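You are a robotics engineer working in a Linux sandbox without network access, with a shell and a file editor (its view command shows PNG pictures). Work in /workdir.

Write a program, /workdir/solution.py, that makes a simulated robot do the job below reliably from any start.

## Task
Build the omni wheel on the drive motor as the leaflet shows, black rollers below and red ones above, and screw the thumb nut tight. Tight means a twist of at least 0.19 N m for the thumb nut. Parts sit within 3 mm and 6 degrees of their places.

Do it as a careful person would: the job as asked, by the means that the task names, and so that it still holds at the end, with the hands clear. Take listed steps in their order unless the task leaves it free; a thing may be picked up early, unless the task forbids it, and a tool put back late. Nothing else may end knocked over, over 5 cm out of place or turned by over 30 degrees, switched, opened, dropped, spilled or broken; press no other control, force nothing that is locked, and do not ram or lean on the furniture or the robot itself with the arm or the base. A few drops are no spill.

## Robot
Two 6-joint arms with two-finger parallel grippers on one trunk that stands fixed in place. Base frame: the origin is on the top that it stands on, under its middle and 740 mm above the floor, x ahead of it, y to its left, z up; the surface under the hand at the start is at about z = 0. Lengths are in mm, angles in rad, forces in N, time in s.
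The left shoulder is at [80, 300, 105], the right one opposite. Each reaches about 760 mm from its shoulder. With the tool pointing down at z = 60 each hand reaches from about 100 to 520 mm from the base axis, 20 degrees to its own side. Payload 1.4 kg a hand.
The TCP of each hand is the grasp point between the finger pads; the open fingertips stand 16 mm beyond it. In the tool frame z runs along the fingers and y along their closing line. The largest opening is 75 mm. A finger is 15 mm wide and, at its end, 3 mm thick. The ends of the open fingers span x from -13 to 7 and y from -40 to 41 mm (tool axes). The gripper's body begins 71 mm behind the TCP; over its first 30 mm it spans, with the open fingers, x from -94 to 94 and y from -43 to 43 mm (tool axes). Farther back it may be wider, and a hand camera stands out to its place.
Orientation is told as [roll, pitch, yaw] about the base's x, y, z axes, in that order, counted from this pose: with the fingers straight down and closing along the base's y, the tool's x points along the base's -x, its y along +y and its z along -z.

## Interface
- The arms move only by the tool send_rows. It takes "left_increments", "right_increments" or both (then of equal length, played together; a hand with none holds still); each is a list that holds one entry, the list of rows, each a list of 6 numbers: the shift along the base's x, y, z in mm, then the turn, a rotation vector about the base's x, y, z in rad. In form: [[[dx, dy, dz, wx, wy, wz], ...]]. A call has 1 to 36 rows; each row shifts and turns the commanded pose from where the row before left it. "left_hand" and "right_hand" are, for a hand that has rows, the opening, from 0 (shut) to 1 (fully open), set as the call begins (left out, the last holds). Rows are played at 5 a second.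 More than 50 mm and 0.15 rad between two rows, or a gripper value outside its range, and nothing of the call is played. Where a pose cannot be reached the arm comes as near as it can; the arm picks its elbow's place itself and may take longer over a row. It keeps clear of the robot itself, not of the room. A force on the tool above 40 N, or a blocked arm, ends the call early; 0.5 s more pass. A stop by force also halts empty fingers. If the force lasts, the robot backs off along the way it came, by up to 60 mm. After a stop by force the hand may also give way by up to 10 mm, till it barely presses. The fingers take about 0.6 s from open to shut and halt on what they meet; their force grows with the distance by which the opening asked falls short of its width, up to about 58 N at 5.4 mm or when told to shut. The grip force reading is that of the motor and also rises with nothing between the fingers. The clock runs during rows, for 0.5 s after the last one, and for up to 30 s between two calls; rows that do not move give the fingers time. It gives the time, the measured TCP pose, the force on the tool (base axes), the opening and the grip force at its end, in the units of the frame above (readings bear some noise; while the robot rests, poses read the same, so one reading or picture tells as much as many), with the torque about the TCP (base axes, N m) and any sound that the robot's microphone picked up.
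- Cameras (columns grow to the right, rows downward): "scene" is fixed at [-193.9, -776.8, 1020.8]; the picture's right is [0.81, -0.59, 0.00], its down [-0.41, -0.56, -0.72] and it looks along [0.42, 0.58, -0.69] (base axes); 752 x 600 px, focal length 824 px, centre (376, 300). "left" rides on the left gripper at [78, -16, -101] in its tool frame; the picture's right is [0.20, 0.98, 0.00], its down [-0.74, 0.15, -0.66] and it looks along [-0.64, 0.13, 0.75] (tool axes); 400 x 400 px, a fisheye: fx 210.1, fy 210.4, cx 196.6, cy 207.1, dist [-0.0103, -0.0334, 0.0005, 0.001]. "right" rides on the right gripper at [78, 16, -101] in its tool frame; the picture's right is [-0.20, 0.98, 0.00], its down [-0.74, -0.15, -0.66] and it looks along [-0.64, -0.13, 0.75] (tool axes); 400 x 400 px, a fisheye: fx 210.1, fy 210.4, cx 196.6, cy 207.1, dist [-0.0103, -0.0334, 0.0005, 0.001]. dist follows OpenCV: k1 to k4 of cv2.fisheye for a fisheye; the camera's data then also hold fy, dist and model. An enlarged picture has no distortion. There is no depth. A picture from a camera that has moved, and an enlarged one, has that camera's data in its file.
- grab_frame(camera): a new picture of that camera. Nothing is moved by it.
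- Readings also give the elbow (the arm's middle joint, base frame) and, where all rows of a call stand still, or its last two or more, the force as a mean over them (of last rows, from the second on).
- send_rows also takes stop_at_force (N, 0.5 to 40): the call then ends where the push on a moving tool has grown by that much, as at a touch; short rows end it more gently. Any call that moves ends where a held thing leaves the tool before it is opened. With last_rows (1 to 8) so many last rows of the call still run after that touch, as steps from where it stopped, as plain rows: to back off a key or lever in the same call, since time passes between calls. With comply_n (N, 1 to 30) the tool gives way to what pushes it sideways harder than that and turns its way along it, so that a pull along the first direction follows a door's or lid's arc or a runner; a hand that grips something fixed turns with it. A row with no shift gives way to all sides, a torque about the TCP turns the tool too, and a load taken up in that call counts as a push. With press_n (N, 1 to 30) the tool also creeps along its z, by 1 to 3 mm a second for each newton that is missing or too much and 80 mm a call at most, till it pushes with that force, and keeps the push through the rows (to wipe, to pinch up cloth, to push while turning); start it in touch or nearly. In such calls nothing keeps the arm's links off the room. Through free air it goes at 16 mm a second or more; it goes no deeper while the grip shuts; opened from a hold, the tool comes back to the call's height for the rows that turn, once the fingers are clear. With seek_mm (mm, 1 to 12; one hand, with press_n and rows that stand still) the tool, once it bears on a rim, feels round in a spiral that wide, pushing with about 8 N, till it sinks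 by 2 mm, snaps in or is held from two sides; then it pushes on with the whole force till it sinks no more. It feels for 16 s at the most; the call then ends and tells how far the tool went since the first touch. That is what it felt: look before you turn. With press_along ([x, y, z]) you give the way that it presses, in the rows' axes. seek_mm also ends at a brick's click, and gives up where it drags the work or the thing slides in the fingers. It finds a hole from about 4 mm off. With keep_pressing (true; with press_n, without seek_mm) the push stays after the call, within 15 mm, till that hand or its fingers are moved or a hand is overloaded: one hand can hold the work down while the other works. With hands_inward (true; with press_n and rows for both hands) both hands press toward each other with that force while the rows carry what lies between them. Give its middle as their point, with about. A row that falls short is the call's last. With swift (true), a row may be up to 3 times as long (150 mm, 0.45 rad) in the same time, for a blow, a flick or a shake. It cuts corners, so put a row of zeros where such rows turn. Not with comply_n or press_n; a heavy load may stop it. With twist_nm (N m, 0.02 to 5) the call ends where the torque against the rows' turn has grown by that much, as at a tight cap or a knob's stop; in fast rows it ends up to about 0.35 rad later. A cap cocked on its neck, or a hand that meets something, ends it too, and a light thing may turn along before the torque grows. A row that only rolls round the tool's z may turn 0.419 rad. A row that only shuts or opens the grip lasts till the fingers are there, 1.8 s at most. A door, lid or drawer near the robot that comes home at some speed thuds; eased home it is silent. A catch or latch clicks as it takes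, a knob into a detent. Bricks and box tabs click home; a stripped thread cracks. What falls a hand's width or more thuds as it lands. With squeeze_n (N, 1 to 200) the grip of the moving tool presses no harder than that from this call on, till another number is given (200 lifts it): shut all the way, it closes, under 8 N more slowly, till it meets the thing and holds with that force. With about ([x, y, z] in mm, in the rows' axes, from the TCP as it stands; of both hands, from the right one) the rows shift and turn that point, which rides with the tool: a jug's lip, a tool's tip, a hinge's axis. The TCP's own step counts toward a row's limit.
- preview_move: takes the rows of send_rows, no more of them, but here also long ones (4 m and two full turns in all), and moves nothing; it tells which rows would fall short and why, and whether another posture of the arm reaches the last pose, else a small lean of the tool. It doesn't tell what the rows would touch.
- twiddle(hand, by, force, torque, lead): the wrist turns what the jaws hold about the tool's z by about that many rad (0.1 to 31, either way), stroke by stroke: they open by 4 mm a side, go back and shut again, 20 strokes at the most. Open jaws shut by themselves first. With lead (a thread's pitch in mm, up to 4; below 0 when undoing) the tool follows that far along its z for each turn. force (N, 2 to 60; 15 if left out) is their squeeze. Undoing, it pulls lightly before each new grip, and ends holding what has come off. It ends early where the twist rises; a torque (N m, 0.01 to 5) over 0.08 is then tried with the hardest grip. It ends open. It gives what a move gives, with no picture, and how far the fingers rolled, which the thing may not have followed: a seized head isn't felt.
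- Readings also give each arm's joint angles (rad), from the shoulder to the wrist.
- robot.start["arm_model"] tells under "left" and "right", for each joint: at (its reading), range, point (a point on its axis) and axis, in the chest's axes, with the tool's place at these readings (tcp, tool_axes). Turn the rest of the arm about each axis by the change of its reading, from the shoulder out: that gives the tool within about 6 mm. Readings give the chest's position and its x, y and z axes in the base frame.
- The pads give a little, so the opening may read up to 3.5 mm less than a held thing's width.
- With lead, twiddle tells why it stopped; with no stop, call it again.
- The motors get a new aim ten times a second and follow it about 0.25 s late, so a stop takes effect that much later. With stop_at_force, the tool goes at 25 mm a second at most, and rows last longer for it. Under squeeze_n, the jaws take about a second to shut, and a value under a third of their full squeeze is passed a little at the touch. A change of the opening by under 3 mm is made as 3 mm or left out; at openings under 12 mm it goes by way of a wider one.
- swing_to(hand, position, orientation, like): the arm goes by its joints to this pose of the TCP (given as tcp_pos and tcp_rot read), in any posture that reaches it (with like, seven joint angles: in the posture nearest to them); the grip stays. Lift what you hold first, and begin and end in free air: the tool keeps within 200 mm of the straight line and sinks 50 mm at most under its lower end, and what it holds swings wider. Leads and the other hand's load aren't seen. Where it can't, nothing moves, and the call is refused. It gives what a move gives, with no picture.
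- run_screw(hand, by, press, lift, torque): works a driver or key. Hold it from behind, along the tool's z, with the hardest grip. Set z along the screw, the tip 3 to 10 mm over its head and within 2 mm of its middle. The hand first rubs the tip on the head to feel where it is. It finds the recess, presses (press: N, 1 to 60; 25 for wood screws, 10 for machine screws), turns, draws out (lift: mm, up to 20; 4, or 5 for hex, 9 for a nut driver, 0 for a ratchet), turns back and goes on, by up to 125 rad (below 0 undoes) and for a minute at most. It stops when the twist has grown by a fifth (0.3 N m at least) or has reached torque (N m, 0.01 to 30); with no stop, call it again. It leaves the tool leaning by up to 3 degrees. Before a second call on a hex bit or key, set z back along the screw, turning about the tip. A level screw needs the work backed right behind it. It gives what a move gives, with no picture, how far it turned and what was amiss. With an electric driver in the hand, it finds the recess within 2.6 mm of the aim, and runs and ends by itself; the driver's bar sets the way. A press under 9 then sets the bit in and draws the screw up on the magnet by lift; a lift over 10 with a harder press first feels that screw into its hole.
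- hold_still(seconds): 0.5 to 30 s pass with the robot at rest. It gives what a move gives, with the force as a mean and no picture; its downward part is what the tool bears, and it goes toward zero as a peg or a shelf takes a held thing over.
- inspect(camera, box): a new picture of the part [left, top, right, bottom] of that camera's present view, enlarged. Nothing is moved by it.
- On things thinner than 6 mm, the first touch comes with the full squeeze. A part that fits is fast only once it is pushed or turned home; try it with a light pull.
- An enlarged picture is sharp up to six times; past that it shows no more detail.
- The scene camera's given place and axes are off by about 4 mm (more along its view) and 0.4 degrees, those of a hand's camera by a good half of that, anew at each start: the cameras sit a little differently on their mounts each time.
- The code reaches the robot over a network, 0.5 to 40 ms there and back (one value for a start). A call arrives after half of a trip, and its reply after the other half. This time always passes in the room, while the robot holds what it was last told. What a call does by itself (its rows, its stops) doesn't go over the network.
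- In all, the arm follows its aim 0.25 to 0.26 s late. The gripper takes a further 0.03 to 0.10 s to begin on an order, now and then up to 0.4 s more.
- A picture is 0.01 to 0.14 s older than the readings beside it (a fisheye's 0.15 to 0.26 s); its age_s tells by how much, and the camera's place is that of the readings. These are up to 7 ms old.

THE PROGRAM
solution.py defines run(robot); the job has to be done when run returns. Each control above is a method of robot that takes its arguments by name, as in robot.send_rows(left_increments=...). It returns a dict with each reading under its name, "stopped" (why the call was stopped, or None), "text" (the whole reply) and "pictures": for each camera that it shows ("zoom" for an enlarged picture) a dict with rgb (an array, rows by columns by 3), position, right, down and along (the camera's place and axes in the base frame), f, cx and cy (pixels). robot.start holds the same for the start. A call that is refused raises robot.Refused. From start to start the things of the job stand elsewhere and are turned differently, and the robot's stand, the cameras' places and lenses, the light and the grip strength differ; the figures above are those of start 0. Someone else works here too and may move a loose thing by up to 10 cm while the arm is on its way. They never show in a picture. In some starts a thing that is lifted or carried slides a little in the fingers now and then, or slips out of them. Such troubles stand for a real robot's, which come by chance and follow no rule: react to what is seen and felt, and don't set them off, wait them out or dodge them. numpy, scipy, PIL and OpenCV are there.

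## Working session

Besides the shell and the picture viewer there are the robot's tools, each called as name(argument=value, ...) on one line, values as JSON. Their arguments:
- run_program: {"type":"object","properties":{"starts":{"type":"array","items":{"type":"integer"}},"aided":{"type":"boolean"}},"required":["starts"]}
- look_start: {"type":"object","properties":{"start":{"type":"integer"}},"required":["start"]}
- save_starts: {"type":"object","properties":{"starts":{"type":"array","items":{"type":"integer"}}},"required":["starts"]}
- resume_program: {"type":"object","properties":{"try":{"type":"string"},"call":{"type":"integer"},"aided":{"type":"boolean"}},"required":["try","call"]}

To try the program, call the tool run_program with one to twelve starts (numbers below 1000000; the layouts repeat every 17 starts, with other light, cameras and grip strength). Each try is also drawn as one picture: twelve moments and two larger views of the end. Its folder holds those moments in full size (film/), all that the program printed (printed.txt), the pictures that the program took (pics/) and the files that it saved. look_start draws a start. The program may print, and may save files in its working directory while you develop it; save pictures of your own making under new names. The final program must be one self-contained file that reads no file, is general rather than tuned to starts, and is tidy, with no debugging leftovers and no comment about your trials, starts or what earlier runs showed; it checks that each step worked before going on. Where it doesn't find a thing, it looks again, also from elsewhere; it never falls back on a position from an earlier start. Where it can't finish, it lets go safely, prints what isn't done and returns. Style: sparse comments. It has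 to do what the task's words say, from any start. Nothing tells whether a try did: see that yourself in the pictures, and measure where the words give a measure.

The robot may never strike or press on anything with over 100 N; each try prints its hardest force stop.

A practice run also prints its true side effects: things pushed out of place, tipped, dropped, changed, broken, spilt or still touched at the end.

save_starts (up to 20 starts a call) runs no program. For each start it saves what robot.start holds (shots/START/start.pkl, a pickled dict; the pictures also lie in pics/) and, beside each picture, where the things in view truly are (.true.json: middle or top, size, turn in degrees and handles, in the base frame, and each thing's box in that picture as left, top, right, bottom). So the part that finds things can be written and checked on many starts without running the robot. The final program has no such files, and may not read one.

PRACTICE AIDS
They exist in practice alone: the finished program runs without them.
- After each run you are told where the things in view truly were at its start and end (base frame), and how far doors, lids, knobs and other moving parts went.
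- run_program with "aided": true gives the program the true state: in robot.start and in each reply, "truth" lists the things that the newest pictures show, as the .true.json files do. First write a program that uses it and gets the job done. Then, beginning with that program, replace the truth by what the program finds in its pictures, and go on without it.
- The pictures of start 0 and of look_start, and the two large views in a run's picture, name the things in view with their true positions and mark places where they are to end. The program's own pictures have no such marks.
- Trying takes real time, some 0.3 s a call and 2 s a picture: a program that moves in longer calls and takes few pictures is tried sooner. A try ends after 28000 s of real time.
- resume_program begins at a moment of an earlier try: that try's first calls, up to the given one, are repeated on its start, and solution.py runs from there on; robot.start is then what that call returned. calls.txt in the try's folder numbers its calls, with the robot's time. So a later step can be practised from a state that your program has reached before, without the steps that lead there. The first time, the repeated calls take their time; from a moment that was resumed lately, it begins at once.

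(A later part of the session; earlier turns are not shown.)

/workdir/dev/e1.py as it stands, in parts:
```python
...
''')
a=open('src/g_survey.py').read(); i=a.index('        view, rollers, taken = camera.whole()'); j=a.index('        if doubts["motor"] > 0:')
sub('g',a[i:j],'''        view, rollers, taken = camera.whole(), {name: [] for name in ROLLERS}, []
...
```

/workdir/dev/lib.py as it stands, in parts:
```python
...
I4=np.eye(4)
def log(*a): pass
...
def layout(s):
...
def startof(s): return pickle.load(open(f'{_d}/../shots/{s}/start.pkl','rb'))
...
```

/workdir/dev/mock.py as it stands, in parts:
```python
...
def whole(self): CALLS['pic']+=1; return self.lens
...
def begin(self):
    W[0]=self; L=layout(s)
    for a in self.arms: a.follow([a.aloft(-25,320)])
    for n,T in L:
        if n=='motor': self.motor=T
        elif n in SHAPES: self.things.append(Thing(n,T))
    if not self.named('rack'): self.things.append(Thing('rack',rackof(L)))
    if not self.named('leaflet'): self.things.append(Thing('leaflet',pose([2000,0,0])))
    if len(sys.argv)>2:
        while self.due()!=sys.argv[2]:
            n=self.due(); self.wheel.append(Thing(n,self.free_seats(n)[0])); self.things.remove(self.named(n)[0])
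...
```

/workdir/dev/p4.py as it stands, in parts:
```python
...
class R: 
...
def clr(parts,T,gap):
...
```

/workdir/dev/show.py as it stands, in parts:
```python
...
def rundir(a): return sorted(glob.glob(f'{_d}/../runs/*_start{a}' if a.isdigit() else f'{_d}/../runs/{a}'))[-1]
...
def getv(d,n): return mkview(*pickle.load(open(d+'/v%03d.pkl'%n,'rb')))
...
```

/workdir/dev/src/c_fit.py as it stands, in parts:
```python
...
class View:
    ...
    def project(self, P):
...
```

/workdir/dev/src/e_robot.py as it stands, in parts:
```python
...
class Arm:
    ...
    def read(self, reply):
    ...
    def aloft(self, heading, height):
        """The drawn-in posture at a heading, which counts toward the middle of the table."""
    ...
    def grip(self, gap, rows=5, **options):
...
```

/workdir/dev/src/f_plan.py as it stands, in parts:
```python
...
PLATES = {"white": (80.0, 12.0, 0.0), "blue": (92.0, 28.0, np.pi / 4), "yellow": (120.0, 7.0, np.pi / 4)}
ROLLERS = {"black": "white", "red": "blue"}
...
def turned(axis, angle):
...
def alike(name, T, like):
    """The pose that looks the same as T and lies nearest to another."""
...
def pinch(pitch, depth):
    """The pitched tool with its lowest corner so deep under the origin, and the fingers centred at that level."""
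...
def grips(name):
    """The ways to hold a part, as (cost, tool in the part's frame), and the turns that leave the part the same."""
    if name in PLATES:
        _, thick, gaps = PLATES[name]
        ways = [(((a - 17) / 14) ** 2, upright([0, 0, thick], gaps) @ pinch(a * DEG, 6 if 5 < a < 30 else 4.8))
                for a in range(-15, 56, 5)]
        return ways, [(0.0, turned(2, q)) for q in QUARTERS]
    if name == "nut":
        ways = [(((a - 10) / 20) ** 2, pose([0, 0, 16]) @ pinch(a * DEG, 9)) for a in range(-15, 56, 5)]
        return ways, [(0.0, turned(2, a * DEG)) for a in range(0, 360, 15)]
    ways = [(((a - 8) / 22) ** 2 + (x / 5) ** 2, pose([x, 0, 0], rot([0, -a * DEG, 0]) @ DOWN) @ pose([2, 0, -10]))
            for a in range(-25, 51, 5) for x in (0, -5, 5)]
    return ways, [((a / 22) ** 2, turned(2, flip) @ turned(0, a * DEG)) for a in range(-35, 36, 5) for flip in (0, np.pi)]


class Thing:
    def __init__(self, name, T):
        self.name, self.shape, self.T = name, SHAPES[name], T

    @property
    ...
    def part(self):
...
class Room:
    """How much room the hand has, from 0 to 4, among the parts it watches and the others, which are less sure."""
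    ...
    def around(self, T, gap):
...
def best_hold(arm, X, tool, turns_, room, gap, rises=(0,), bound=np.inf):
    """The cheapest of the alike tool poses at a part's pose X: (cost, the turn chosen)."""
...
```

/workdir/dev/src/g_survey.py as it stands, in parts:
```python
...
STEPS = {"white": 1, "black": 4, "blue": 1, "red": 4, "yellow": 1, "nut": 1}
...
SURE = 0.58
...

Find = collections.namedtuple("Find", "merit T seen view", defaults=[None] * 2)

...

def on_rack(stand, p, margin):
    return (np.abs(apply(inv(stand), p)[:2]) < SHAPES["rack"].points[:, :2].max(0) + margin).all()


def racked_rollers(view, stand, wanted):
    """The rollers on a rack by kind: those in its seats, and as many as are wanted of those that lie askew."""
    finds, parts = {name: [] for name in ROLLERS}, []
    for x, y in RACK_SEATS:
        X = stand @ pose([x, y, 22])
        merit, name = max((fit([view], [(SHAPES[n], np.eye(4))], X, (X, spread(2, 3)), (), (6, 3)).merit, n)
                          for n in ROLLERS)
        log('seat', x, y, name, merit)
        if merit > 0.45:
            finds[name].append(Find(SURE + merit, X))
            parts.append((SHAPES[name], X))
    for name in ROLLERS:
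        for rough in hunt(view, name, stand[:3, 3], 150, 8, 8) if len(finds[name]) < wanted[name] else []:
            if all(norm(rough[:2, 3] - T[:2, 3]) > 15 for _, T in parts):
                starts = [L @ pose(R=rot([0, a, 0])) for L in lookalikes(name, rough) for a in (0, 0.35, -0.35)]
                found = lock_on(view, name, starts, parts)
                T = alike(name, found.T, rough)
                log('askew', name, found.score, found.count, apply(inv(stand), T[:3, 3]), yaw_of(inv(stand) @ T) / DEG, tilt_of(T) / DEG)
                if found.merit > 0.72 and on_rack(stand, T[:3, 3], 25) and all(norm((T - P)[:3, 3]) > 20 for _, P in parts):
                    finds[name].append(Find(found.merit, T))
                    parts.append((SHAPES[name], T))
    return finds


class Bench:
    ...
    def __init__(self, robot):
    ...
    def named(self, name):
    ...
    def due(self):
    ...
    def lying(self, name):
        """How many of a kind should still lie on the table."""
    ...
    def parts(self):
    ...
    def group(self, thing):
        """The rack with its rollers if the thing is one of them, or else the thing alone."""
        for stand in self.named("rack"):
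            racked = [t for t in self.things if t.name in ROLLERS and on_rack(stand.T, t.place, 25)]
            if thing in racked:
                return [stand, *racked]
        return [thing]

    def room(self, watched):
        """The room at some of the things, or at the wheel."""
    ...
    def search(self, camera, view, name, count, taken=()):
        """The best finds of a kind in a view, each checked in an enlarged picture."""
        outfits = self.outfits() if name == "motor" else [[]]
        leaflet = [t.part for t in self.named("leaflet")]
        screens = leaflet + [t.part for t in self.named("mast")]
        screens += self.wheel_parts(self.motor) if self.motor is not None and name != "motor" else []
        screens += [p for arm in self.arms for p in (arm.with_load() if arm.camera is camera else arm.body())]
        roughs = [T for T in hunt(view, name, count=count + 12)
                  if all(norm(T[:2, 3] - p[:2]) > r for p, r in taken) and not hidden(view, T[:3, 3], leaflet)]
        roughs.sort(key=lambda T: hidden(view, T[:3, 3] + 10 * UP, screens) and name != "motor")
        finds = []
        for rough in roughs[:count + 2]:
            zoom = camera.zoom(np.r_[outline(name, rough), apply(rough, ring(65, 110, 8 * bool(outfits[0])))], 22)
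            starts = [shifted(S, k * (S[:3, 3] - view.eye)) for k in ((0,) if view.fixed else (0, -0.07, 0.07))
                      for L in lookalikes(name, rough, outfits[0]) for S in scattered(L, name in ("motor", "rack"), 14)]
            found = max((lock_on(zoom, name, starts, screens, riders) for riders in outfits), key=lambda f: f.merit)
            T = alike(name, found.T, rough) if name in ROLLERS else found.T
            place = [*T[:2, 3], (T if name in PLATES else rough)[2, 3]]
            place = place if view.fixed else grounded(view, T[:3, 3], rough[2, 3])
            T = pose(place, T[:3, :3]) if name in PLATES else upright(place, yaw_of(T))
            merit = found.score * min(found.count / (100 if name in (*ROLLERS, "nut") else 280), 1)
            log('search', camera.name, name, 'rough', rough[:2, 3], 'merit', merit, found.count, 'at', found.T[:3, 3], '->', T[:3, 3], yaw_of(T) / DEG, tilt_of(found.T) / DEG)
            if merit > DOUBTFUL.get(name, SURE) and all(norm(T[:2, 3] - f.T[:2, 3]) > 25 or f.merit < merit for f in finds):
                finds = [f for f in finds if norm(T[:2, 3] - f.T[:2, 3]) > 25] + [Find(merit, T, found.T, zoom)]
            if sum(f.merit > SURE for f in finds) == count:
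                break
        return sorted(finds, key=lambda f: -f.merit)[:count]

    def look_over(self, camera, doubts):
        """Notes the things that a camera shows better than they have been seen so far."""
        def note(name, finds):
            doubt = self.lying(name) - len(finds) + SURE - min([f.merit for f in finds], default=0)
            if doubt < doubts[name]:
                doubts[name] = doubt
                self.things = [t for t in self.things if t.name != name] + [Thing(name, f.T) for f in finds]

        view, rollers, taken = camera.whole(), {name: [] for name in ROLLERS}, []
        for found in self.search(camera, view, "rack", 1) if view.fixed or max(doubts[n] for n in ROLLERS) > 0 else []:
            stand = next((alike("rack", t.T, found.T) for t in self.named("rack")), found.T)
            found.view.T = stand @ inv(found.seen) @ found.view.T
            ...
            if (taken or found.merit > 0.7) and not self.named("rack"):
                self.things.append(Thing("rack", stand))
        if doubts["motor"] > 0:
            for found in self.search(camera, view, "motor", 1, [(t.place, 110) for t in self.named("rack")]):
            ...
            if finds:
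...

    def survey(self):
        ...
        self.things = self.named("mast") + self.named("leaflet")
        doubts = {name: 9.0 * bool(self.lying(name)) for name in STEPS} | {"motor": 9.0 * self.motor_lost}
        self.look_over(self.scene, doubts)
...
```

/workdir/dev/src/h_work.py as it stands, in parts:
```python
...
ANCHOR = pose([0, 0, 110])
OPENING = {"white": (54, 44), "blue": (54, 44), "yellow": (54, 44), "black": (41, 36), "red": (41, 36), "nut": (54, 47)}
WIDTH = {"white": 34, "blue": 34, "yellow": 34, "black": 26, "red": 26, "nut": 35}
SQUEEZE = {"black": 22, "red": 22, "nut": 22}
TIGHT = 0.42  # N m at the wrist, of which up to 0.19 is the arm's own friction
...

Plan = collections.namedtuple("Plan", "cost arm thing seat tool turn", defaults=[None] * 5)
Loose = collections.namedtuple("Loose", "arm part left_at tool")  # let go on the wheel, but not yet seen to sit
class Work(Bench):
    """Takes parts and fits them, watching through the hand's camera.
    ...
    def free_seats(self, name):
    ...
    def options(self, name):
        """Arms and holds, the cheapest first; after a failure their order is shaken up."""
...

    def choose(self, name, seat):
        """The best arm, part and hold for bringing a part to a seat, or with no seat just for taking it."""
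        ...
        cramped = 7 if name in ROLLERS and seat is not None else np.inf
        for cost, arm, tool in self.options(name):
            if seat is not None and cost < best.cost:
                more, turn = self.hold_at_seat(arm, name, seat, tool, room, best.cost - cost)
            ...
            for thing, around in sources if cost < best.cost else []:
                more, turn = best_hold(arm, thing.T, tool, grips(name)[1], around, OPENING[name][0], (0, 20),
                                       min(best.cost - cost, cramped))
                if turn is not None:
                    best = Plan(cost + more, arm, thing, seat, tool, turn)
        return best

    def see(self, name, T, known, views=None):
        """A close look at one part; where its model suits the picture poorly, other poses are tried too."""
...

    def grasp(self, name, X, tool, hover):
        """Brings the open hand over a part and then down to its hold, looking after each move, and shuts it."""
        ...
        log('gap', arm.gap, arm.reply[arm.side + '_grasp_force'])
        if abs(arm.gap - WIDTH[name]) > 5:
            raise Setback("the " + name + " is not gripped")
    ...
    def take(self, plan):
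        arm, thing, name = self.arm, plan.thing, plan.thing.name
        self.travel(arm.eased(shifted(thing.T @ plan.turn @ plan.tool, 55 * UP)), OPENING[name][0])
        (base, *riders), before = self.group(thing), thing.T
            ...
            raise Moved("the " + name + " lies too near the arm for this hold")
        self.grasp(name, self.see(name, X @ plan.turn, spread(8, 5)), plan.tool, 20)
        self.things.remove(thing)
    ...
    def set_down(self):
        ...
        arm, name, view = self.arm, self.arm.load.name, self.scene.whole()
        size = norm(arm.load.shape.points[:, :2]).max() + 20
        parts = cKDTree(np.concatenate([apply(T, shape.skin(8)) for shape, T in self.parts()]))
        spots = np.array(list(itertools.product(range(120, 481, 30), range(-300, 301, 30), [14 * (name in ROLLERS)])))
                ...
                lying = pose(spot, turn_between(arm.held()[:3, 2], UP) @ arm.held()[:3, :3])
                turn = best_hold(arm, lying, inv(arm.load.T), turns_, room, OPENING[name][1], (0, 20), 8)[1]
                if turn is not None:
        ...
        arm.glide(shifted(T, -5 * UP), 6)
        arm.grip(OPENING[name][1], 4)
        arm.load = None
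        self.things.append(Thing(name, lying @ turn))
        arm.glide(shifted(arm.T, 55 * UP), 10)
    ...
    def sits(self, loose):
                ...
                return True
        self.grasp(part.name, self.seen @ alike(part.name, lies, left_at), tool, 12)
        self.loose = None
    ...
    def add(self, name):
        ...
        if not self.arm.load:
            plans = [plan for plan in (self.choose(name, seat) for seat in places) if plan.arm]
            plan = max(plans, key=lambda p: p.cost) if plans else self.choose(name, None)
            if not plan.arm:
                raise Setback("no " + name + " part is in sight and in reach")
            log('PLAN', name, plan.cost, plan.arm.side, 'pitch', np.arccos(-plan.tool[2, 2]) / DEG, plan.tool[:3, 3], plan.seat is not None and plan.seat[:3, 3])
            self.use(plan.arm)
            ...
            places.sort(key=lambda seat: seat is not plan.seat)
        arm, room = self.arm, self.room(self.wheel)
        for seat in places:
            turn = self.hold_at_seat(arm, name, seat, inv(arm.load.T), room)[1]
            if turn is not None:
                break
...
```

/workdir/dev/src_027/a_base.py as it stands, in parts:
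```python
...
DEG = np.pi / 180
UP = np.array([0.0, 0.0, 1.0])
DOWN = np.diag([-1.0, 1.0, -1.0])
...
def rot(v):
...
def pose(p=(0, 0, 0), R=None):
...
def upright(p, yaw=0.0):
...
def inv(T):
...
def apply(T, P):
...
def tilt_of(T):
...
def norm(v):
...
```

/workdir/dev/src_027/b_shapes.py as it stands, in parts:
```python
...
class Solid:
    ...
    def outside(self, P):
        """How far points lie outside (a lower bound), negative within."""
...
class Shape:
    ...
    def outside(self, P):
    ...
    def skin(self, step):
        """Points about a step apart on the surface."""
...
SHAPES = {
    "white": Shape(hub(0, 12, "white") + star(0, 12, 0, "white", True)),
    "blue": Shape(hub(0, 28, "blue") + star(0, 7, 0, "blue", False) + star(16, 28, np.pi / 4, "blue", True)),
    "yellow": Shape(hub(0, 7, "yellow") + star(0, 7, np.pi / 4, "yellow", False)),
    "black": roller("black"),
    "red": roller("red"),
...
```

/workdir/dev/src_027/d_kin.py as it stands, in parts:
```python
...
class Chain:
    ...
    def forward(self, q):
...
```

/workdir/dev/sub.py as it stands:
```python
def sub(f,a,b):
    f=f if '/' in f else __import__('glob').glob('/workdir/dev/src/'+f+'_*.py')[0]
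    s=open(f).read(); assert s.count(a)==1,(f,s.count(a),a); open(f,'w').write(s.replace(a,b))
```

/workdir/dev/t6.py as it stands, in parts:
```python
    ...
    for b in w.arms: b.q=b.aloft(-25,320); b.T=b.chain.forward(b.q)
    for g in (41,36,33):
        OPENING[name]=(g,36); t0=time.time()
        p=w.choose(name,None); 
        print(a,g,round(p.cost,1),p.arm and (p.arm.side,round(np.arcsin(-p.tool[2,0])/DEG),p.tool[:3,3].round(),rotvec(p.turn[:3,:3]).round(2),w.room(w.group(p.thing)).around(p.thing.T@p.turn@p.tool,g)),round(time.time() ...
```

```bash
cd /workdir/dev; cat > t7.py <<'E'
from lib import *
rng=np.random.default_rng(0); RS=SHAPES['black']; sk=RS.skin(2)
cases=[([-28,4,18],-17.4,[(-45,-25),(-45,75),(45,-75),(45,25)]),([-31.1,-54.4,18],18.2,[(-45,-25),(-45,75),(45,-75),(45,25)]),([-60.3,-1.7,18],-26.8,[])]
while len(cases)<30:
    p=[rng.uniform(-75,75),rng.uniform(-90,90),18]; y=rng.normal(0,25); nb=[(-45,-25),(-45,75),(45,-75),(45,25)] if rng.random()<.7 else []
    P=apply(upright(p,y*DEG),sk)
    if min(s.outside(P).min() for s in SHAPES['rack'].solids[1:])>0 and all(RS.outside(P-[*n,22]).min()>0 for n in nb): cases.append((p,y,nb))
def tools(kind):
    for a in (5,15,25):
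      for flip in (0,np.pi):
        if kind=='end':
          for s in (-30,-15,0,15,30):
            for h in (4,6):
              yield turned(2,flip)@turned(1,0)@pose([0,0,10.6])@turned(2,np.pi/2)@pinch(a*DEG,10.6-h)
          continue
        for r in range(-35,36,14):
          for x in ((0,-5,5) if kind in('now',) else (0,-5,5,-10,10)):
            for z in ((-10,) if kind=='now' else (-10,-14)):
              yield turned(2,flip)@turned(0,r*DEG)@pose([x,0,0],rot([0,-a*DEG,0])@DOWN)@pose([2,0,z])
res=[]
for p,y,nb in cases:
    X=upright(p,y*DEG); room=Room([(SHAPES['rack'],I4)]+[(RS,pose([*n,22])) for n in nb],[])
    row=[max(room.around(X@t,g) for t in tools(k)) for k,g in (('now',41),('now',34),('more',34),('end',48))]
    res.append(row); print(np.round(p),round(y),len(nb),np.round(row,1),flush=True)
res=np.array(res); print((res>1).mean(0),(res[:,[1,3]].max(1)>1).mean())
E
time python3 t7.py
```

```text
[-28   4  18] -17 4 [0.4 0.4 0.4 4. ]
[-31. -54.  18.] 18 4 [0.4 0.4 0.5 4. ]
[-60.  -2.  18.] -27 0 [0.6 0.5 3.1 4. ]
[ 4. 51. 18.] -9 0 [3.1 3.7 4.  4. ]
[ 8. 56. 18.] -26 4 [0.7 0.7 4.  2.3]
[71. 50. 18.] -13 4 [0.4 0.4 1.9 4. ]
[ 4.  4. 18.] -49 0 [0.5 0.8 4.  1.4]
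[-6.  1. 18.] -12 4 [2.8 3.6 4.  4. ]
[ 12. -54.  18.] 30 4 [0.4 0.5 2.9 4. ]
[43. 54. 18.] -17 0 [4.  4.  4.  2.3]
[71.  1. 18.] 1 0 [0.4 0.6 2.7 4. ]
[-48.  45.  18.] 9 4 [0.5 0.4 1.  3.9]
[-15. -54.  18.] -15 4 [0.5 0.6 3.4 4. ]
[ 50. -59.  18.] 15 0 [4.  4.  4.  1.3]
[ -3. -57.  18.] -47 0 [0.5 0.9 4.  1.4]
[-22. -50.  18.] -9 0 [0.4 0.5 1.4 4. ]
[-6. 46. 18.] -17 0 [2.1 3.6 4.  2.1]
[-40. -64.  18.] 57 4 [0.4 0.5 0.9 2.8]
[ -5. -50.  18.] 2 4 [4. 4. 4. 4.]
[-38.  55.  18.] -42 0 [0.6 0.7 4.  2.2]
[15. 52. 18.] 15 4 [0.5 0.5 3.7 4. ]
[-18.  -1.  18.] 9 0 [0.5 0.5 3.2 4. ]
[-38.  41.  18.] 28 4 [0.4 0.7 4.  2.9]
[-38.  49.  18.] 1 0 [4. 4. 4. 4.]
[-55.  45.  18.] -14 4 [0.4 0.4 1.  4. ]
[ 64. -47.  18.] -8 4 [0.4 0.3 0.5 4. ]
[12.  3. 18.] 4 0 [2.  2.7 4.  4. ]
[-48.  -4.  18.] -5 0 [4. 4. 4. 4.]
[-61. -46.  18.] 26 0 [0.5 0.5 3.  4. ]
[ 37. -42.  18.] 28 0 [0.7 1.1 4.  4. ]
[0.3  0.33 0.87 1.  ] 1.0
real	0m42.539s
user	0m43.332s
sys	0m0.160s
```

```bash
cd /workdir/dev; cat > e2.py <<'E'
from sub import sub
sub('f','''    """The ways to hold a part, as (cost, tool in the part's frame), and the turns that leave the part the same."""
''','''    """The ways to hold a part, as (cost, tool in the part's frame), and the turns that leave the part the same.

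    "ends" stands for a roller taken by its end faces, above the pins, where there is no room at its sides.
    """
''')
sub('f','''            for a in range(-25, 51, 5) for x in (0, -5, 5)]
''','''            for a in range(-25, 51, 5) for x in (0, -5, 5)]
    if name == "ends":
        ways = [(3.0, upright([0, 0, 10.6], np.pi / 2) @ pinch(a * DEG, 6)) for a in (10, 20)]
''')
sub('h','''OPENING = {"white": (54, 44), "blue": (54, 44), "yellow": (54, 44), "black": (41, 36), "red": (41, 36), "nut": (54, 47)}
WIDTH = {"white": 34, "blue": 34, "yellow": 34, "black": 26, "red": 26, "nut": 35}
''','''OPENING = dict.fromkeys(PLATES, (54, 44)) | dict.fromkeys(ROLLERS, (41, 36)) | {"nut": (54, 47), "ends": (49, 49)}
WIDTH = dict.fromkeys(PLATES, 34) | dict.fromkeys(ROLLERS, 26) | {"nut": 35, "ends": 39}
''')
sub('h','"cost arm thing seat tool turn", defaults=[None] * 5)','"cost arm thing seat way tool turn", defaults=[None] * 6)')
sub('h','''    def choose(self, name, seat):''','''    def choose(self, name, seat, way):''')
sub('h','''        for cost, arm, tool in self.options(name):
            if seat is not None''','''        for cost, arm, tool in self.options(way):
            if seat is not None''')
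sub('h','''best_hold(arm, thing.T, tool, grips(name)[1], around, OPENING[name][0], (0, 20),
''','''best_hold(arm, thing.T, tool, grips(way)[1], around, OPENING[way][0], (0, 20),
''')
sub('h','Plan(cost + more, arm, thing, seat, tool, turn)','Plan(cost + more, arm, thing, seat, way, tool, turn)')
sub('h','def grasp(self, name, X, tool, hover):','def grasp(self, name, X, tool, hover, width):')
sub('h','abs(arm.gap - WIDTH[name]) > 5','abs(arm.gap - width) > 5')
sub('h','55 * UP)), OPENING[name][0])','55 * UP)), OPENING[plan.way][0])')
sub('h','plan.tool, 20)','plan.tool, 20, WIDTH[plan.way])')
sub('h','left_at), tool, 12)','left_at), tool, 12, WIDTH[part.name])')
sub('h','''        size = norm(arm.load.shape.points[:, :2]).max() + 20
''','''        size, opening = norm(arm.load.shape.points[:, :2]).max() + 20, round(arm.gap) + 11
''')
sub('h','turns_, room, OPENING[name][1], (0, 20), 8)[1]','turns_, room, opening, (0, 20), 8)[1]')
sub('h','''        arm.grip(OPENING[name][1], 4)
        arm.load = None
''','''        arm.grip(opening, 4)
        arm.load = None
''')
sub('h','''            plans = [plan for plan in (self.choose(name, seat) for seat in places) if plan.arm]
            plan = max(plans, key=lambda p: p.cost) if plans else self.choose(name, None)
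''','''            plan = self.next_plan(name, places)
''')
sub('h','''    def see(self, name, T, known, views=None):''','''    def next_plan(self, name, places):
        """The hardest seat comes first, while there is a choice of parts; failing that, any hold on a part."""
        plans = [plan for plan in (self.choose(name, seat, name) for seat in places) if plan.arm]
        if plans:
            return max(plans, key=lambda p: p.cost)
        return min((self.choose(name, None, way) for way in [name] + ["ends"] * (name in ROLLERS)), key=lambda p: p.cost)

    def see(self, name, T, known, views=None):''')
sub('h','''        arm, room = self.arm, self.room(self.wheel)
        for seat in places:
''','''        arm, room = self.arm, self.room(self.wheel)
        held_by_ends = arm.gap > WIDTH[name] + 7
        for seat in [] if held_by_ends else places:
''')
sub('h',"log('PLAN', name, plan.cost,","log('PLAN', plan.way, plan.cost,")
E
python3 e2.py; cat > p5.py <<'E'
# plans from the surveyed poses of earlier runs, jittered
from lib import *
import sys,glob
exec(open('p4.py').read().split('for s in map')[0])
rng=np.random.default_rng(1)
for a_ in sys.argv[2:]:
  d=glob.glob('../runs/'+a_)[0]; s=int(a_.split('start')[1])%17
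  f=sorted(glob.glob(d+'/survey*.pkl'),key=lambda x:int(x.split('survey')[-1][:-4]))[0]
  M,th=pickle.load(open(f,'rb'))
  for k in range(int(sys.argv[1])):
    r=R(); r.start=startof(s); w=Work(r); t0=time.time()
    J=lambda: pose(np.r_[rng.normal(0,8*(k>0),2),0]); Jr=J()
    w.motor=J()@M; w.things=[Thing(n,(Jr if n in('rack','black','red') else J() if n!='mast' else I4)@T) for n,T in th]
    for a in w.arms: a.q=a.aloft(-25,320); a.T=a.chain.forward(a.q)
    out=[]; again=0
    while w.due():
        n=w.due(); p=w.next_plan(n,w.free_seats(n))
        if p.seat is None:
            out.append(n+'>TABLE'+('' if p.arm else '!!!')); again+=1
            if p.arm: w.things.remove(p.thing)
            if again>2 or not p.arm: w.wheel.append(Thing(n,w.free_seats(n)[0]))
            else:
                P=np.concatenate([apply(T,sh.skin(8)) for sh,T in w.parts()]); S=np.array([(x,y,14*(n in ROLLERS)) for x in range(120,481,30) for y in range(-300,301,30)])
                S=S[cKDTree(P).query(S)[0]>(47 if n in ROLLERS else 80)]; w.things.append(Thing(n,upright(S[(norm(S-[250,0,0])+rng.uniform(0,60,len(S))).argmin()],rng.uniform(0,3))))
            continue
        w.arm=a=p.arm; G=p.thing.T@p.turn@p.tool; again=0
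        c1=clr([t.part for t in w.group(p.thing)],G,OPENING[n][0])
        w.things.remove(p.thing)
        w.wheel.append(Thing(n,p.seat))
        out.append('%s%s%.0f/%.0f'%(n[:2],a.side[0].upper(),np.arcsin(-p.tool[2,0])/DEG,p.cost)+('[c%.0f]'%c1[1] if c1[1]<16 else ''))
    print(a_[-3:],s,*out,'%.0fs'%(time.time()-t0),flush=True)
E
(python3 p5.py 3 026_start168 026_start151 026_start163 026_start146 > /tmp/a.txt &
python3 p5.py 1 026_start{135,136,139,140,142,143,148,149} 024_start{105,112,113,114,115,116,117,118,122,123,129,134} 023_start{103,104,106,109} > /tmp/b.txt; wait); cat /tmp/a.txt /tmp/b.txt; sed -i 's/for g in (41,36,33):/for g in (41,):/; s/OPENING\[name\]=(g,36); //; s/p=w.choose(name,None); /p=min((w.choose(name,None,x) for x in (name,"ends")),key=lambda p:p.cost); print(p.way,end=" ")/' t6.py; python3 t6.py
```

```text
168 15 whL30/1 blR25/2 blR20/0 blR10/0 black>TABLE blL25/2 blL40/3 reR40/10 reR40/3 reR20/0 reR20/0 yeL35/3 nuL40/3 22s
168 15 whL30/1 blR25/2 blR20/0 blR10/0 black>TABLE blL25/2 blL35/3 reR40/9 reR40/3 reR15/0 reR15/0 yeL35/3 nuL40/3 21s
168 15 whL30/1 blR25/2 blR20/0 blR10/0 black>TABLE blL25/2 blL35/3 reR40/9 reR40/3 reR15/0 reR15/0 yeL35/3 nuL40/3 21s
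151 15 whL30/1 blR25/2 blR20/0 blR10/0 black>TABLE blL25/3 blL40/3 reR40/9 reR40/3 reR15/0 reR15/0 yeL35/3 nuL40/3 21s
151 15 whL30/1 blL25/8 blR25/2 blR15/0 blR10/0 blL40/4 reR35/7 reR35/2 reR15/0 reR15/0 yeL35/3 nuR30/3 13s
151 15 whL30/1 blR25/2 blR20/0 blR10/0 black>TABLE blL25/2 blL40/3 reR40/9 reR40/3 reR15/1 reR25/1 yeL35/3 nuR35/3 22s
163 10 whL35/2 blL35/3 blR25/2 blL10/1 blL25/1 blL50/10[c16] reR40/5[c15] reL25/2 reL25/1 reL10/0 yeR50/11[c7] nuR45/5[c15] 7s
163 10 whL35/2 blL35/3 blR25/2 blL10/1 blL25/2 blL45/13 reR40/5[c15] reL25/2 reL25/1 reL5/0 yellow>TABLE!!! nuR45/6[c15] 7s
163 10 whL35/2 blL35/4 blR25/2 blL15/1 blL25/1 blL50/8[c16] reR40/5[c15] reL25/2 reL25/1 reL10/0 yeR45/9 nuR45/5[c15] 7s
146 10 whL35/2 blL35/3 blR25/2 blL10/1 blL25/1 blL50/11 reR40/4 reL25/2 reL25/1 reL5/0 yeR50/9[c9] nuR45/5[c15] 7s
146 10 whL35/2 blL35/3 blR25/2 blL10/1 blL30/2 blue>TABLE!!! reR40/4 reL25/2 reL25/1 reL10/1 yeR45/8 nuR45/5[c15] 7s
146 10 whL35/3 blL40/4 blR25/2 blL15/1 blL25/1 blL50/11 reR40/5[c15] reL30/2 reL25/1 reL5/1 yeR45/8 nuR45/5[c15] 7s
135 16 whL15/0 blL15/1 blL35/2 blR10/1 blR10/0 blL20/1 reL30/2 reL35/2 reR15/1 reR10/0 yeL15/1 nuR30/2 13s
136 0 whL20/0 blR10/1 blR10/0 blR10/0 blR15/0 blL20/1 reR10/2 reR10/0 reR10/0 reR10/0 yeL20/1 nuL25/1 5s
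139 3 whL25/0 blR10/1 blR10/0 blR15/0 black>TABLE blR-15/2 blL30/2 reR10/1 reR10/0 reR25/1 reR5/1 yeR30/1 nuR10/0 9s
140 4 whL15/0 blR15/1 blR10/0 blR10/0 blR10/0 blL20/1 reR15/2 reR15/0 reR10/0 reR10/0 yeR25/1 nuR20/0 5s
142 6 whL20/0 blL15/0 blL25/1 blL30/3 blR25/2 blL20/1 reR15/1 reL20/1 reR25/2 reR30/1 yeL15/1 nuR30/4 11s
143 7 whL15/0 blL15/0 blL35/3 blL-10/3 blR15/1 blL15/1 reL10/2 reL25/1 reR25/2 reR10/0 yeL15/1 nuL15/0 10s
148 12 whL20/0 blL10/4 blR10/1 blR10/0 blR10/0 blL20/1 reR15/3 reR20/1 reR10/0 reR10/0 yeL20/1 nuL25/1 8s
149 13 whL20/0 blR10/1 blR10/0 blR10/0 blR20/1 blL20/1 reR10/1 reR10/0 reR10/0 reR15/0 yeL15/1 nuL30/1 6s
105 3 whL25/1 blR10/1 blR10/0 blR-5/1 blR10/1 blL30/2 reR10/1 reR10/0 reR10/0 reR35/2 yeR30/1 nuR20/0 6s
112 10 whL35/2 blL35/3 blR25/2 blL10/1 blL25/1 blL55/9[c9] reR40/5[c15] reL25/2 reL25/1 reL5/0 yeR50/13[c9] nuR45/5[c15] 6s
113 11 whL20/1 blL20/1 blL35/2 blR10/1 blR25/1 blL20/1 reL30/1 reR15/1 reR20/1 reR30/1 yeL15/1 nuL25/1 10s
114 12 whL20/0 blL10/4 black>TABLE blR25/2 black>TABLE blR5/2 black>TABLE blR10/0 blL20/1 reR15/3 reR20/0 reR10/0 reR10/0 yeL20/1 nuL25/1 74s
115 13 whL20/2 blR10/1 blR10/0 blR10/0 blR30/2 blL20/1 reR10/1 reR10/0 reR10/0 reR25/1 yeL20/1 nuR10/1 6s
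116 14 whL20/0 blR10/1 blR10/0 blR10/0 blR15/0 blL25/4 reR15/1 reR10/0 reR10/0 reR10/0 yeL20/1 nuL30/1 4s
117 15 whL35/2 blL30/4 blR35/3 blR25/1 blR10/0 blL45/5 reR35/14 reR45/3 reR25/1 reR15/0 yeL40/4 nuL40/4 11s
118 16 whL15/0 blL15/1 blL35/2 blR10/1 blR10/0 blL20/1 reL35/2 reL35/2 reR15/1 reR10/0 yeL15/1 nuR30/2 12s
122 3 whL25/0 blR10/1 blR10/0 blR20/1 blR10/3 blL30/2 reR10/1 reR10/0 reR10/1 reR30/2 yeR25/0 nuR15/0 6s
123 4 whL15/0 blR15/1 blR10/0 blR10/0 blR10/0 blL20/1 reR15/2 reR15/0 reR10/0 reR10/0 yeR25/1 nuR20/0 4s
129 10 whL35/3 blL40/4 blR25/2 blL15/1 blL25/1 blL55/11[c13] reR40/5[c15] reL25/2 reL25/1 reL5/1 yeR50/13 nuR45/5[c15] 7s
134 15 whL30/1 blL45/11[c12] blR25/2 blR20/0 blR10/0 blL35/3 reR40/9 reR40/3 reR20/0 reR15/0 yeL35/3 nuL35/3 13s
103 1 whL15/3 blR10/1 blL5/2 blR10/1 blR10/0 blL15/1 reR10/1 reR15/2 reR20/0 reR10/0 yeL15/1 nuL20/0 7s
104 2 whL20/1 blL10/0 blL5/0 blL25/1 blL25/1 blL15/0 reL15/0 reL20/1 reL5/1 reL25/1 yeL15/0 nuL10/7 6s
106 4 whL15/0 blR15/1 blR10/0 blR10/0 blR10/0 blL20/1 reR15/2 reR15/0 reR10/0 reR10/1 yeR20/1 nuR20/0 5s
109 7 whL15/0 blL15/0 blL35/2 blL35/2 blR15/1 blL15/1 reL15/1 reL20/1 reR30/2 reR10/0 yeL15/1 nuL15/0 10s
red 027_start140 41 1.9 ('right', 25, array([-6.,  0.,  8.]), array([0.17, 0.  , 0.  ]), 4.0) 1
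ends 027_start136 41 4.3 ('right', 10, array([-0., -3., 21.]), array([-0.  , -0.14,  3.14]), np.float64(0.5382009054880041)) 3
ends 027_start142 41 4.3 ('right', 10, array([-0., -3., 21.]), array([-0.  , -0.14,  3.14]), np.float64(0.5382009054880488)) 4
ends 027_start103 41 4.3 ('right', 10, array([-0., -3., 21.]), array([-0.  , -0.14,  3.14]), np.float64(0.538200905487999)) 4
```

```bash
cd /workdir/dev; cat p7.py; cat > t8.py <<'E'
from lib import *
import glob
exec(open('p4.py').read().split('for s in map')[0])
for d in sorted(glob.glob('../runs/02[1-7]_start*')):
    s=int(d.split('start')[1])
    if s%17==10 or s==114:
        fs=sorted(glob.glob(d+'/survey*.pkl'),key=lambda x:int(x.split('survey')[-1][:-4]))
        if fs:
            M,th=pickle.load(open(fs[0],'rb')); print(d[-12:],[(n,T[:3,3].round().tolist(),round(tilt_of(T)/DEG)) for n,T in th if n in(('blue','yellow') if s!=114 else ('rack','black','red'))])
print([(n,T[:3,3].round().tolist()) for n,T in layout(10) if n in('blue','yellow','block','nut')])
r=R(); r.start=startof(10); w=Work(r); print(w.arm.chain.low,w.arm.chain.high,w.arm.chain.links)
E
python3 t8.py; grep -h 'spot blue\|spot yellow' ../runs/02[1-7]_start{61,78,95,112,129,146,163}/log.txt 2>/dev/null | head -30
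```

```text
from lib import *
import sys,glob
exec(open('p4.py').read().split('for s in map')[0])
r=R(); r.start=startof(10); w=Work(r); L=layout(10)
for n,T in L:
    if n=='motor': w.motor=T
    elif n in SHAPES: w.things.append(Thing(n,T))
for name,side in (('blue',0),('yellow',1)):
    t=w.named(name)[0]; arm=w.arms[side]; T0=t.T; out=unit((t.place-arm.chain.foot)*[1,1,0]); lat=np.cross(UP,out)
    print(name,'rows radial -10..40; cols lateral -20..20')
    for dr in range(-10,41,5):
        row=[]
        for dl in (-20,-10,0,10,20):
            t.T=shifted(T0,dr*out+dl*lat); p=w.choose(name,None)
            row.append('%s%2.0f/%2.0f'%(p.arm.side[0],np.arcsin(norm(p.tool[:2,2]))/DEG,p.cost) if p.arm else '  --  ')
        print('%3d'%dr,*row)
    t.T=T0
/021_start61 [('blue', [693.0, 127.0, -1.0], 0), ('yellow', [665.0, -147.0, 13.0], 0)]
/022_start78 [('blue', [699.0, 123.0, -2.0], 0), ('yellow', [671.0, -152.0, 10.0], 0)]
/022_start95 [('yellow', [670.0, -148.0, 14.0], 0), ('blue', [708.0, 133.0, 4.0], 1)]
023_start112 [('yellow', [667.0, -147.0, 11.0], 0), ('blue', [705.0, 136.0, 4.0], 1)]
024_start112 [('yellow', [668.0, -147.0, 11.0], 0), ('blue', [706.0, 134.0, 4.0], 1)]
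024_start114 [('red', [383.0, -197.0, 21.0], 0), ('red', [488.0, -234.0, 21.0], 0), ('red', [315.0, -276.0, 21.0], 0), ('red', [411.0, -301.0, 21.0], 0), ('rack', [379.0, -246.0, 0.0], 0), ('black', [441.0, -308.0, 22.0], 0), ('black', [344.0, -284.0, 22.0], 0), ('black', [415.0, -209.0, 22.0], 0), ('black', [318.0, -184.0, 22.0], 0)]
024_start129 [('blue', [699.0, 125.0, 6.0], 0), ('yellow', [672.0, -149.0, 19.0], 0)]
025_start112 [('yellow', [668.0, -147.0, 11.0], 0)]
026_start146 [('blue', [688.0, 123.0, -2.0], 0), ('yellow', [659.0, -150.0, 10.0], 0)]
026_start163 [('blue', [690.0, 135.0, -4.0], 0), ('yellow', [665.0, -139.0, 9.0], 0)]
027_start163 [('blue', [690.0, 135.0, -4.0], 0), ('yellow', [665.0, -139.0, 9.0], 0)]
[('blue', [694.0, 124.0, 0.0]), ('yellow', [666.0, -149.0, 14.0]), ('nut', [536.0, -201.0, 0.0]), ('block', [666.0, -149.0, 0.0])]
[-2.58 -1.54  0.03 -1.54  0.03 -2.06] [3.02 2.06 3.05 1.54 3.11 2.06] [[ 20.     0.02 104.9 ]
 [  0.02   0.   264.  ]
 [-59.98  -0.08 244.96]
 [ -0.04   0.09  73.91]
 [ 43.94  -0.03 166.35]]
spot blue 0.76 581 [ 8.  -4.5  7.9 -0.9 -2.3  0.9]
spot yellow 0.88 472 [ 6.5 -2.8  1.1 -0.7 -1.9  1.3]
spot blue 0.81 580 [ 1.5  0.1  7.3 -0.  -1.9  1. ]
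spot yellow 0.80 463 [ 1.7  4.   4.9 -0.6 -2.3  1.4]
spot blue 0.78 576 [ -8.2 -12.7   2.8  -1.5  -0.9   0.3]
spot yellow 0.86 470 [ 2.2  0.   1.5 -0.8 -1.8  1.6]
spot blue 0.79 570 [ -7.9 -10.9   2.5  -1.6  -0.7   0.4]
spot yellow 0.84 460 [ 3.8  0.9  4.9 -0.8 -2.4  1.8]
spot yellow 0.13 486 [12.  19.5 -7.5  2.6 -6.6 -3.9]
spot yellow 0.15 481 [ 8.3 -6.2 -4.9  0.9  6.  -5.2]
spot yellow 0.26 460 [-22.5   0.6   2.5  -0.   -8.2  -1.1]
spot yellow 0.11 518 [ -0.5  32.5 -14.2   6.6  -2.6   6.2]
spot yellow 0.08 519 [-13.2  25.6  -4.9  -2.5   1.5  -0.4]
spot yellow 0.16 461 [ 4.  -1.9 -5.3 14.5  0.2  9.5]
spot yellow 0.12 496 [ 9.  17.9 -7.8 -2.  -3.8  2.1]
spot yellow 0.11 425 [-28.4  47.6  -5.6  11.3   0.   -1.7]
spot yellow 0.18 435 [-12.5   2.2  -7.5  18.4  -1.2  -3. ]
spot yellow 0.84 463 [ 4.7  2.2  3.8 -0.7 -2.3  1.9]
spot yellow 0.84 462 [ 5.7  1.2  5.8 -0.3 -2.4  1.7]
spot blue 0.81 578 [ 0.7 -2.4  0.6 -0.8 -1.7  1. ]
spot yellow 0.87 476 [-1.1  2.1 -2.6 -0.7 -2.1  1.3]
spot blue 0.83 575 [11.5 -0.3  9.7 -0.9 -2.4  1.2]
spot yellow 0.85 453 [11.6  3.4  5.9 -0.7 -2.4  1.7]
spot blue 0.81 589 [ 10.3 -13.6  11.3  -0.5  -2.2   0.6]
spot yellow 0.88 472 [  7.9 -10.1   7.4  -0.7  -2.5   1. ]
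spot blue 0.80 581 [  9.4 -10.9   9.2  -0.5  -1.9   0.8]
```

```bash
cd /workdir; grep -v '^  fit\|^  mv' runs/024_start114/log.txt | awk '/^ADD/{exit} {print}' | grep 'rack\|seat\|red\|black\|doubts' | grep -v 'merit 0.[0-3]\|SURVEY' | cut -c1-170; for d in runs/02[3467]_start*; do python3 - $d <<'E'
import sys,pickle,glob
for f in glob.glob(sys.argv[1]+'/survey*.pkl'):
    M,th=pickle.load(open(f,'rb')); n=[n for n,T in th if n in('red','black') and abs(T[2,3]-21)<.1]
    if len(n)>1: print(f[5:],n)
E
done
```

```text
search scene rack rough [ 335. -220.] merit 0.44 204 at [ 348.5 -241.6   -0.1] -> [ 348.5 -241.6    0. ] -108.05 0.60
search scene rack rough [ 345.  -242.5] merit 0.44 203 at [ 348.8 -241.8   -0.5] -> [ 348.8 -241.8    0. ] 72.10 0.59
search scene black rough [ 402.5 -315. ] merit 0.76 168 at [ 406.6 -309.5   18.3] -> [ 406.6 -309.5   21. ] 73.24 0.77
search scene black rough [ 310.  -287.5] merit 0.40 169 at [ 311.8 -286.3   20.9] -> [ 311.8 -286.3   21. ] 179.88 0.16
search scene red rough [ 262.5 -265. ] merit 0.76 174 at [ 264.8 -265.    18.5] -> [ 264.8 -265.    21. ] 72.70 0.73
search scene red rough [ 357.5 -295. ] merit 0.75 172 at [ 359.5 -295.    18.2] -> [ 359.5 -295.    21. ] 72.90 0.81
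doubts {'white': -0.24, 'black': 2.82, 'blue': -0.26, 'red': 1.83, 'yellow': -0.3, 'nut': 1.58, 'motor': 9.0}
search left rack rough [ 387.5 -270. ] merit 0.71 452 at [ 394.5 -264.2    0.6] -> [ 394.3 -263.9    0. ] 168.95 4.90
seat -45 -75 black 0.29
seat -45 -25 black 0.18
seat -45 25 black 0.30
seat -45 75 red 0.18
seat 45 -75 black 0.27
seat 45 -25 black 0.23
seat 45 25 black 0.26
seat 45 75 red 0.16
search left black rough [ 475. -350.] merit 0.52 164 at [ 487.9 -378.     2.1] -> [ 491.9 -384.8   21. ] 117.19 0.07
search left black rough [ 377.5 -320. ] merit 0.61 171 at [ 384.2 -335.2    7. ] -> [ 386.9 -341.2   21. ] 68.36 4.23
search left black rough [ 462.5 -307.5] merit 0.43 136 at [ 463.8 -308.3   23.3] -> [ 463.2 -307.4   21. ] 38.77 3.50
search left red rough [ 320. -295.] merit 0.79 195 at [ 315.8 -279.5   27.7] -> [ 314.6 -276.3   21. ] 74.83 0.75
search left red rough [ 497.5 -252.5] merit 0.79 105 at [ 489.7 -235.7   25.3] -> [ 488.4 -234.1   21. ] 73.70 3.17
search left red rough [ 427.5 -332.5] merit 0.77 180 at [ 413.2 -304.2   29.3] -> [ 411.4 -300.8   21. ] 74.76 2.45
search left red rough [ 400.  -227.5] merit 0.81 179 at [ 385.9 -200.9   29.7] -> [ 383.4 -196.8   21. ] 74.75 1.42
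doubts {'white': -0.24, 'black': 2.82, 'blue': -0.26, 'red': -0.19, 'yellow': -0.3, 'nut': -0.33, 'motor': -0.12}
doubts {'white': -0.24, 'black': 2.82, 'blue': -0.26, 'red': -0.19, 'yellow': -0.3, 'nut': -0.33, 'motor': -0.12}
search right rack rough [ 382.5 -247.5] merit 0.80 422 at [ 380.6 -246.1    1.1] -> [ 379.3 -246.1    0. ] 75.84 0.31
seat -45 -75 black 0.81
seat -45 -25 red 0.89
seat -45 25 black 0.79
seat -45 75 red 0.89
seat 45 -75 red 0.83
seat 45 -25 black 0.79
seat 45 25 red 0.84
seat 45 75 black 0.86
doubts {'white': -0.24, 'black': -0.79, 'blue': -0.26, 'red': -0.19, 'yellow': -0.3, 'nut': -0.33, 'motor': -0.12}
024_start113/survey94.pkl ['red', 'red', 'red', 'red']
024_start114/survey52.pkl ['red', 'red', 'red', 'red']
```

```bash
cd /workdir/dev; cat > e3.py <<'E'
from sub import sub
sub('g','''"merit T seen view", defaults=[None] * 2)''','''"merit T racked seen view", defaults=[None] * 2)''')
sub('g','Find(SURE + merit, X)','Find(SURE + merit, X, True)')
sub('g','Find(found.merit, T))','Find(found.merit, T, True))')
sub('g','[Find(merit, T, found.T, zoom)]','[Find(merit, T, False, found.T, zoom)]')
sub('g','''def on_rack(stand, p, margin):
    return (np.abs(apply(inv(stand), p)[:2]) < SHAPES["rack"].points[:, :2].max(0) + margin).all()


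''','')
sub('g',' and on_rack(stand, T[:3, 3], 25) and all',' and all')
sub('g','''        for stand in self.named("rack"):
            racked = [t for t in self.things if t.name in ROLLERS and on_rack(stand.T, t.place, 25)]
            if thing in racked:
                return [stand, *racked]
        return [thing]
''','''        return self.named("rack") + [t for t in self.things if t.racked] if thing.racked else [thing]
''')
sub('f','''    def __init__(self, name, T):
        self.name, self.shape, self.T = name, SHAPES[name], T
''','''    def __init__(self, name, T, racked=False):
        self.name, self.shape, self.T, self.racked = name, SHAPES[name], T, racked
''')
a=open('src/g_survey.py').read(); i=a.index('        def note(name, finds):'); j=a.index('        if doubts["motor"] > 0:')
sub('g',a[i:j],'''        def note(name, finds, doubt):
            if doubt < doubts[name]:
                doubts[name] = doubt
                self.things = [t for t in self.things if t.name != name] + [Thing(name, f.T, f.racked) for f in finds]

        view, rollers, taken = camera.whole(), {name: [] for name in ROLLERS}, []
        for found in self.search(camera, view, "rack", 1) if view.fixed or max(doubts[n] for n in ROLLERS) > 0 else []:
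            stand = found.T if doubts["rack"] else alike("rack", self.named("rack")[0].T, found.T)
            found.view.T = stand @ inv(found.seen) @ found.view.T
            rollers = racked_rollers(found.view, stand, {n: self.lying(n) * (doubts[n] > 0) for n in ROLLERS})
            taken = [(apply(found.seen @ inv(stand), f.T[:3, 3]), 30) for finds in rollers.values() for f in finds]
            note("rack", [found], 0 if taken else max(1 - found.merit, 0.01))
''')
sub('g','''                note(name, finds)
''','''                note(name, finds, self.lying(name) - len(finds) + SURE - min(f.merit for f in finds))
''')
sub('g','| {"motor": 9.0 * self.motor_lost}','| {"motor": 9.0 * self.motor_lost, "rack": 0.3}')
E
python3 e3.py; sed -i 's/p=w.choose(name,None)/p=w.choose(name,None,name)/' p7.py; sed -i "s/self.things.append(Thing(n,T))/self.things.append(Thing(n,T,n in ROLLERS))/" mock.py; sed -i "s/else I4)@T) for n,T in th/else I4)@T,n in ROLLERS) for n,T in th/" p5.py; python3 p7.py
```

```text
blue rows radial -10..40; cols lateral -20..20
-10 l50/10 l50/10 l50/ 8 l50/ 7 l50/ 6
 -5 l50/10 l50/ 9 l50/ 8 l50/ 7 l50/ 6
  0 l50/ 9 l50/ 8 l50/ 8 l50/ 7 l50/ 6
  5 l50/ 9 l50/ 9 l50/ 8 l50/ 7 l50/ 7
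 10 l55/11 l50/ 9 l50/ 9 l55/ 8 l55/ 8
 15 l55/10 l55/ 9 l55/ 8 l55/ 8 l55/ 8
 20 l55/10 l55/ 9 l55/ 8 l55/ 8 l55/ 8
 25 l55/10 l55/ 9 l55/ 9 l55/ 9 l55/ 9
 30   --     --   l55/10 l55/10 l55/10
 35   --     --     --     --     --  
 40   --     --     --     --     --  
yellow rows radial -10..40; cols lateral -20..20
-10 r55/ 9 r55/ 9 r45/ 9 r45/11 r45/13
 -5 r55/10 r55/10 r50/10 r50/12 r45/13
  0 r55/11 r50/14 r50/10 r50/11   --  
  5   --   r50/14 r50/11 r50/12 r50/15
 10   --   r55/17 r50/11 r55/12 r55/14
 15   --   r55/17 r55/13 r55/11 r55/13
 20   --   r55/17 r55/13 r55/11 r55/13
 25   --   r55/18 r55/14 r55/11 r55/12
 30   --     --     --     --   r55/13
 35   --     --     --     --     --  
 40   --     --     --     --     --  
```

```bash
cd /workdir/dev; (python3 mock.py 0 > /tmp/a.txt 2>&1; python3 mock.py 15 >> /tmp/a.txt 2>&1) & python3 p5.py 1 026_start168 026_start139; wait; cat /tmp/a.txt; cat > t9.py <<'E'
# replay look_over on the recorded pictures of a first survey
from show import *
exec(open('p4.py').read().split('for s in map')[0])
import lib
for a in sys.argv[1:]:
    d=rundir(a); r=R(); r.start=startof(int(a.split('start')[1])%17); w=Work(r)
    M,th=pickle.load(open(sorted(glob.glob(d+'/survey*.pkl'),key=lambda x:int(x.split('survey')[-1][:-4]))[0],'rb'))
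    V=[getv(d,n) for n in range(40)]; S=[v for v in V if v.fixed]; whole=[v for v in S if v.size[0]==752][1]; Z=[v for v in S if v.size[0]!=752]
    w.things+=[Thing(n,T) for n,T in th if n=='leaflet']
    for b in w.arms: b.q=b.aloft(-25,320); b.T=b.chain.forward(b.q)
    class C:
        name='scene'
        def whole(s): return whole
        def zoom(s,P,m):
            import copy; return copy.copy(min(Z,key=lambda z:norm(z.project(P.mean(0))-z.size/2)))
    doubts={n:9. for n in STEPS}|{'motor':9.,'rack':.3}
    w.look_over(C(),doubts); print(a,{k:round(float(v),2) for k,v in doubts.items()},[(t.name,t.racked) for t in w.things if t.name in('rack','red','black')])
E
python3 t9.py 026_start135 026_start168 026_start142
```

```text
168 15 whL30/1 blR25/2 blR20/0 blR10/0 black>TABLE blL25/2 blL40/3 reR40/10 reR40/3 reR20/0 reR20/0 yeL35/3 nuL40/3 23s
139 3 whL25/0 blR10/1 blR10/0 blR15/0 black>TABLE blR10/0 blL30/2 reR10/1 reR10/0 reR25/1 reR5/1 yeR30/1 nuR10/0 9s
The wheel is built and the nut is tight.
0 {'rows': 288, 't': 640.5999999999989, 'swing': 31, 'pic': 231}
Setback: the black needs another hold
The wheel is built and the nut is tight.
15 {'rows': 294, 't': 671.3999999999985, 'swing': 33, 'pic': 237}Traceback (most recent call last):
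  File "/workdir/dev/t9.py", line 17, in <module>
    w.look_over(C(),doubts); print(a,{k:round(float(v),2) for k,v in doubts.items()},[(t.name,t.racked) for t in w.things if t.name in('rack','red','black')])
    ~~~~~~~~~~~^^^^^^^^^^^^
  File "/workdir/dev/src/g_survey.py", line 159, in look_over
    for found in self.search(camera, view, "rack", 1) if view.fixed or max(doubts[n] for n in ROLLERS) > 0 else []:
                 ~~~~~~~~~~~^^^^^^^^^^^^^^^^^^^^^^^^^
  File "/workdir/dev/src/g_survey.py", line 135, in search
    zoom = camera.zoom(np.r_[outline(name, rough), apply(rough, ring(65, 110, 8 * bool(outfits[0])))], 22)
  File "/workdir/dev/t9.py", line 15, in zoom
    import copy; return copy.copy(min(Z,key=lambda z:norm(z.project(P.mean(0))-z.size/2)))
                                  ~~~^^^^^^^^^^^^^^^^^^^^^^^^^^^^^^^^^^^^^^^^^^^^^^^^^^^^
ValueError: min() iterable argument is empty
```

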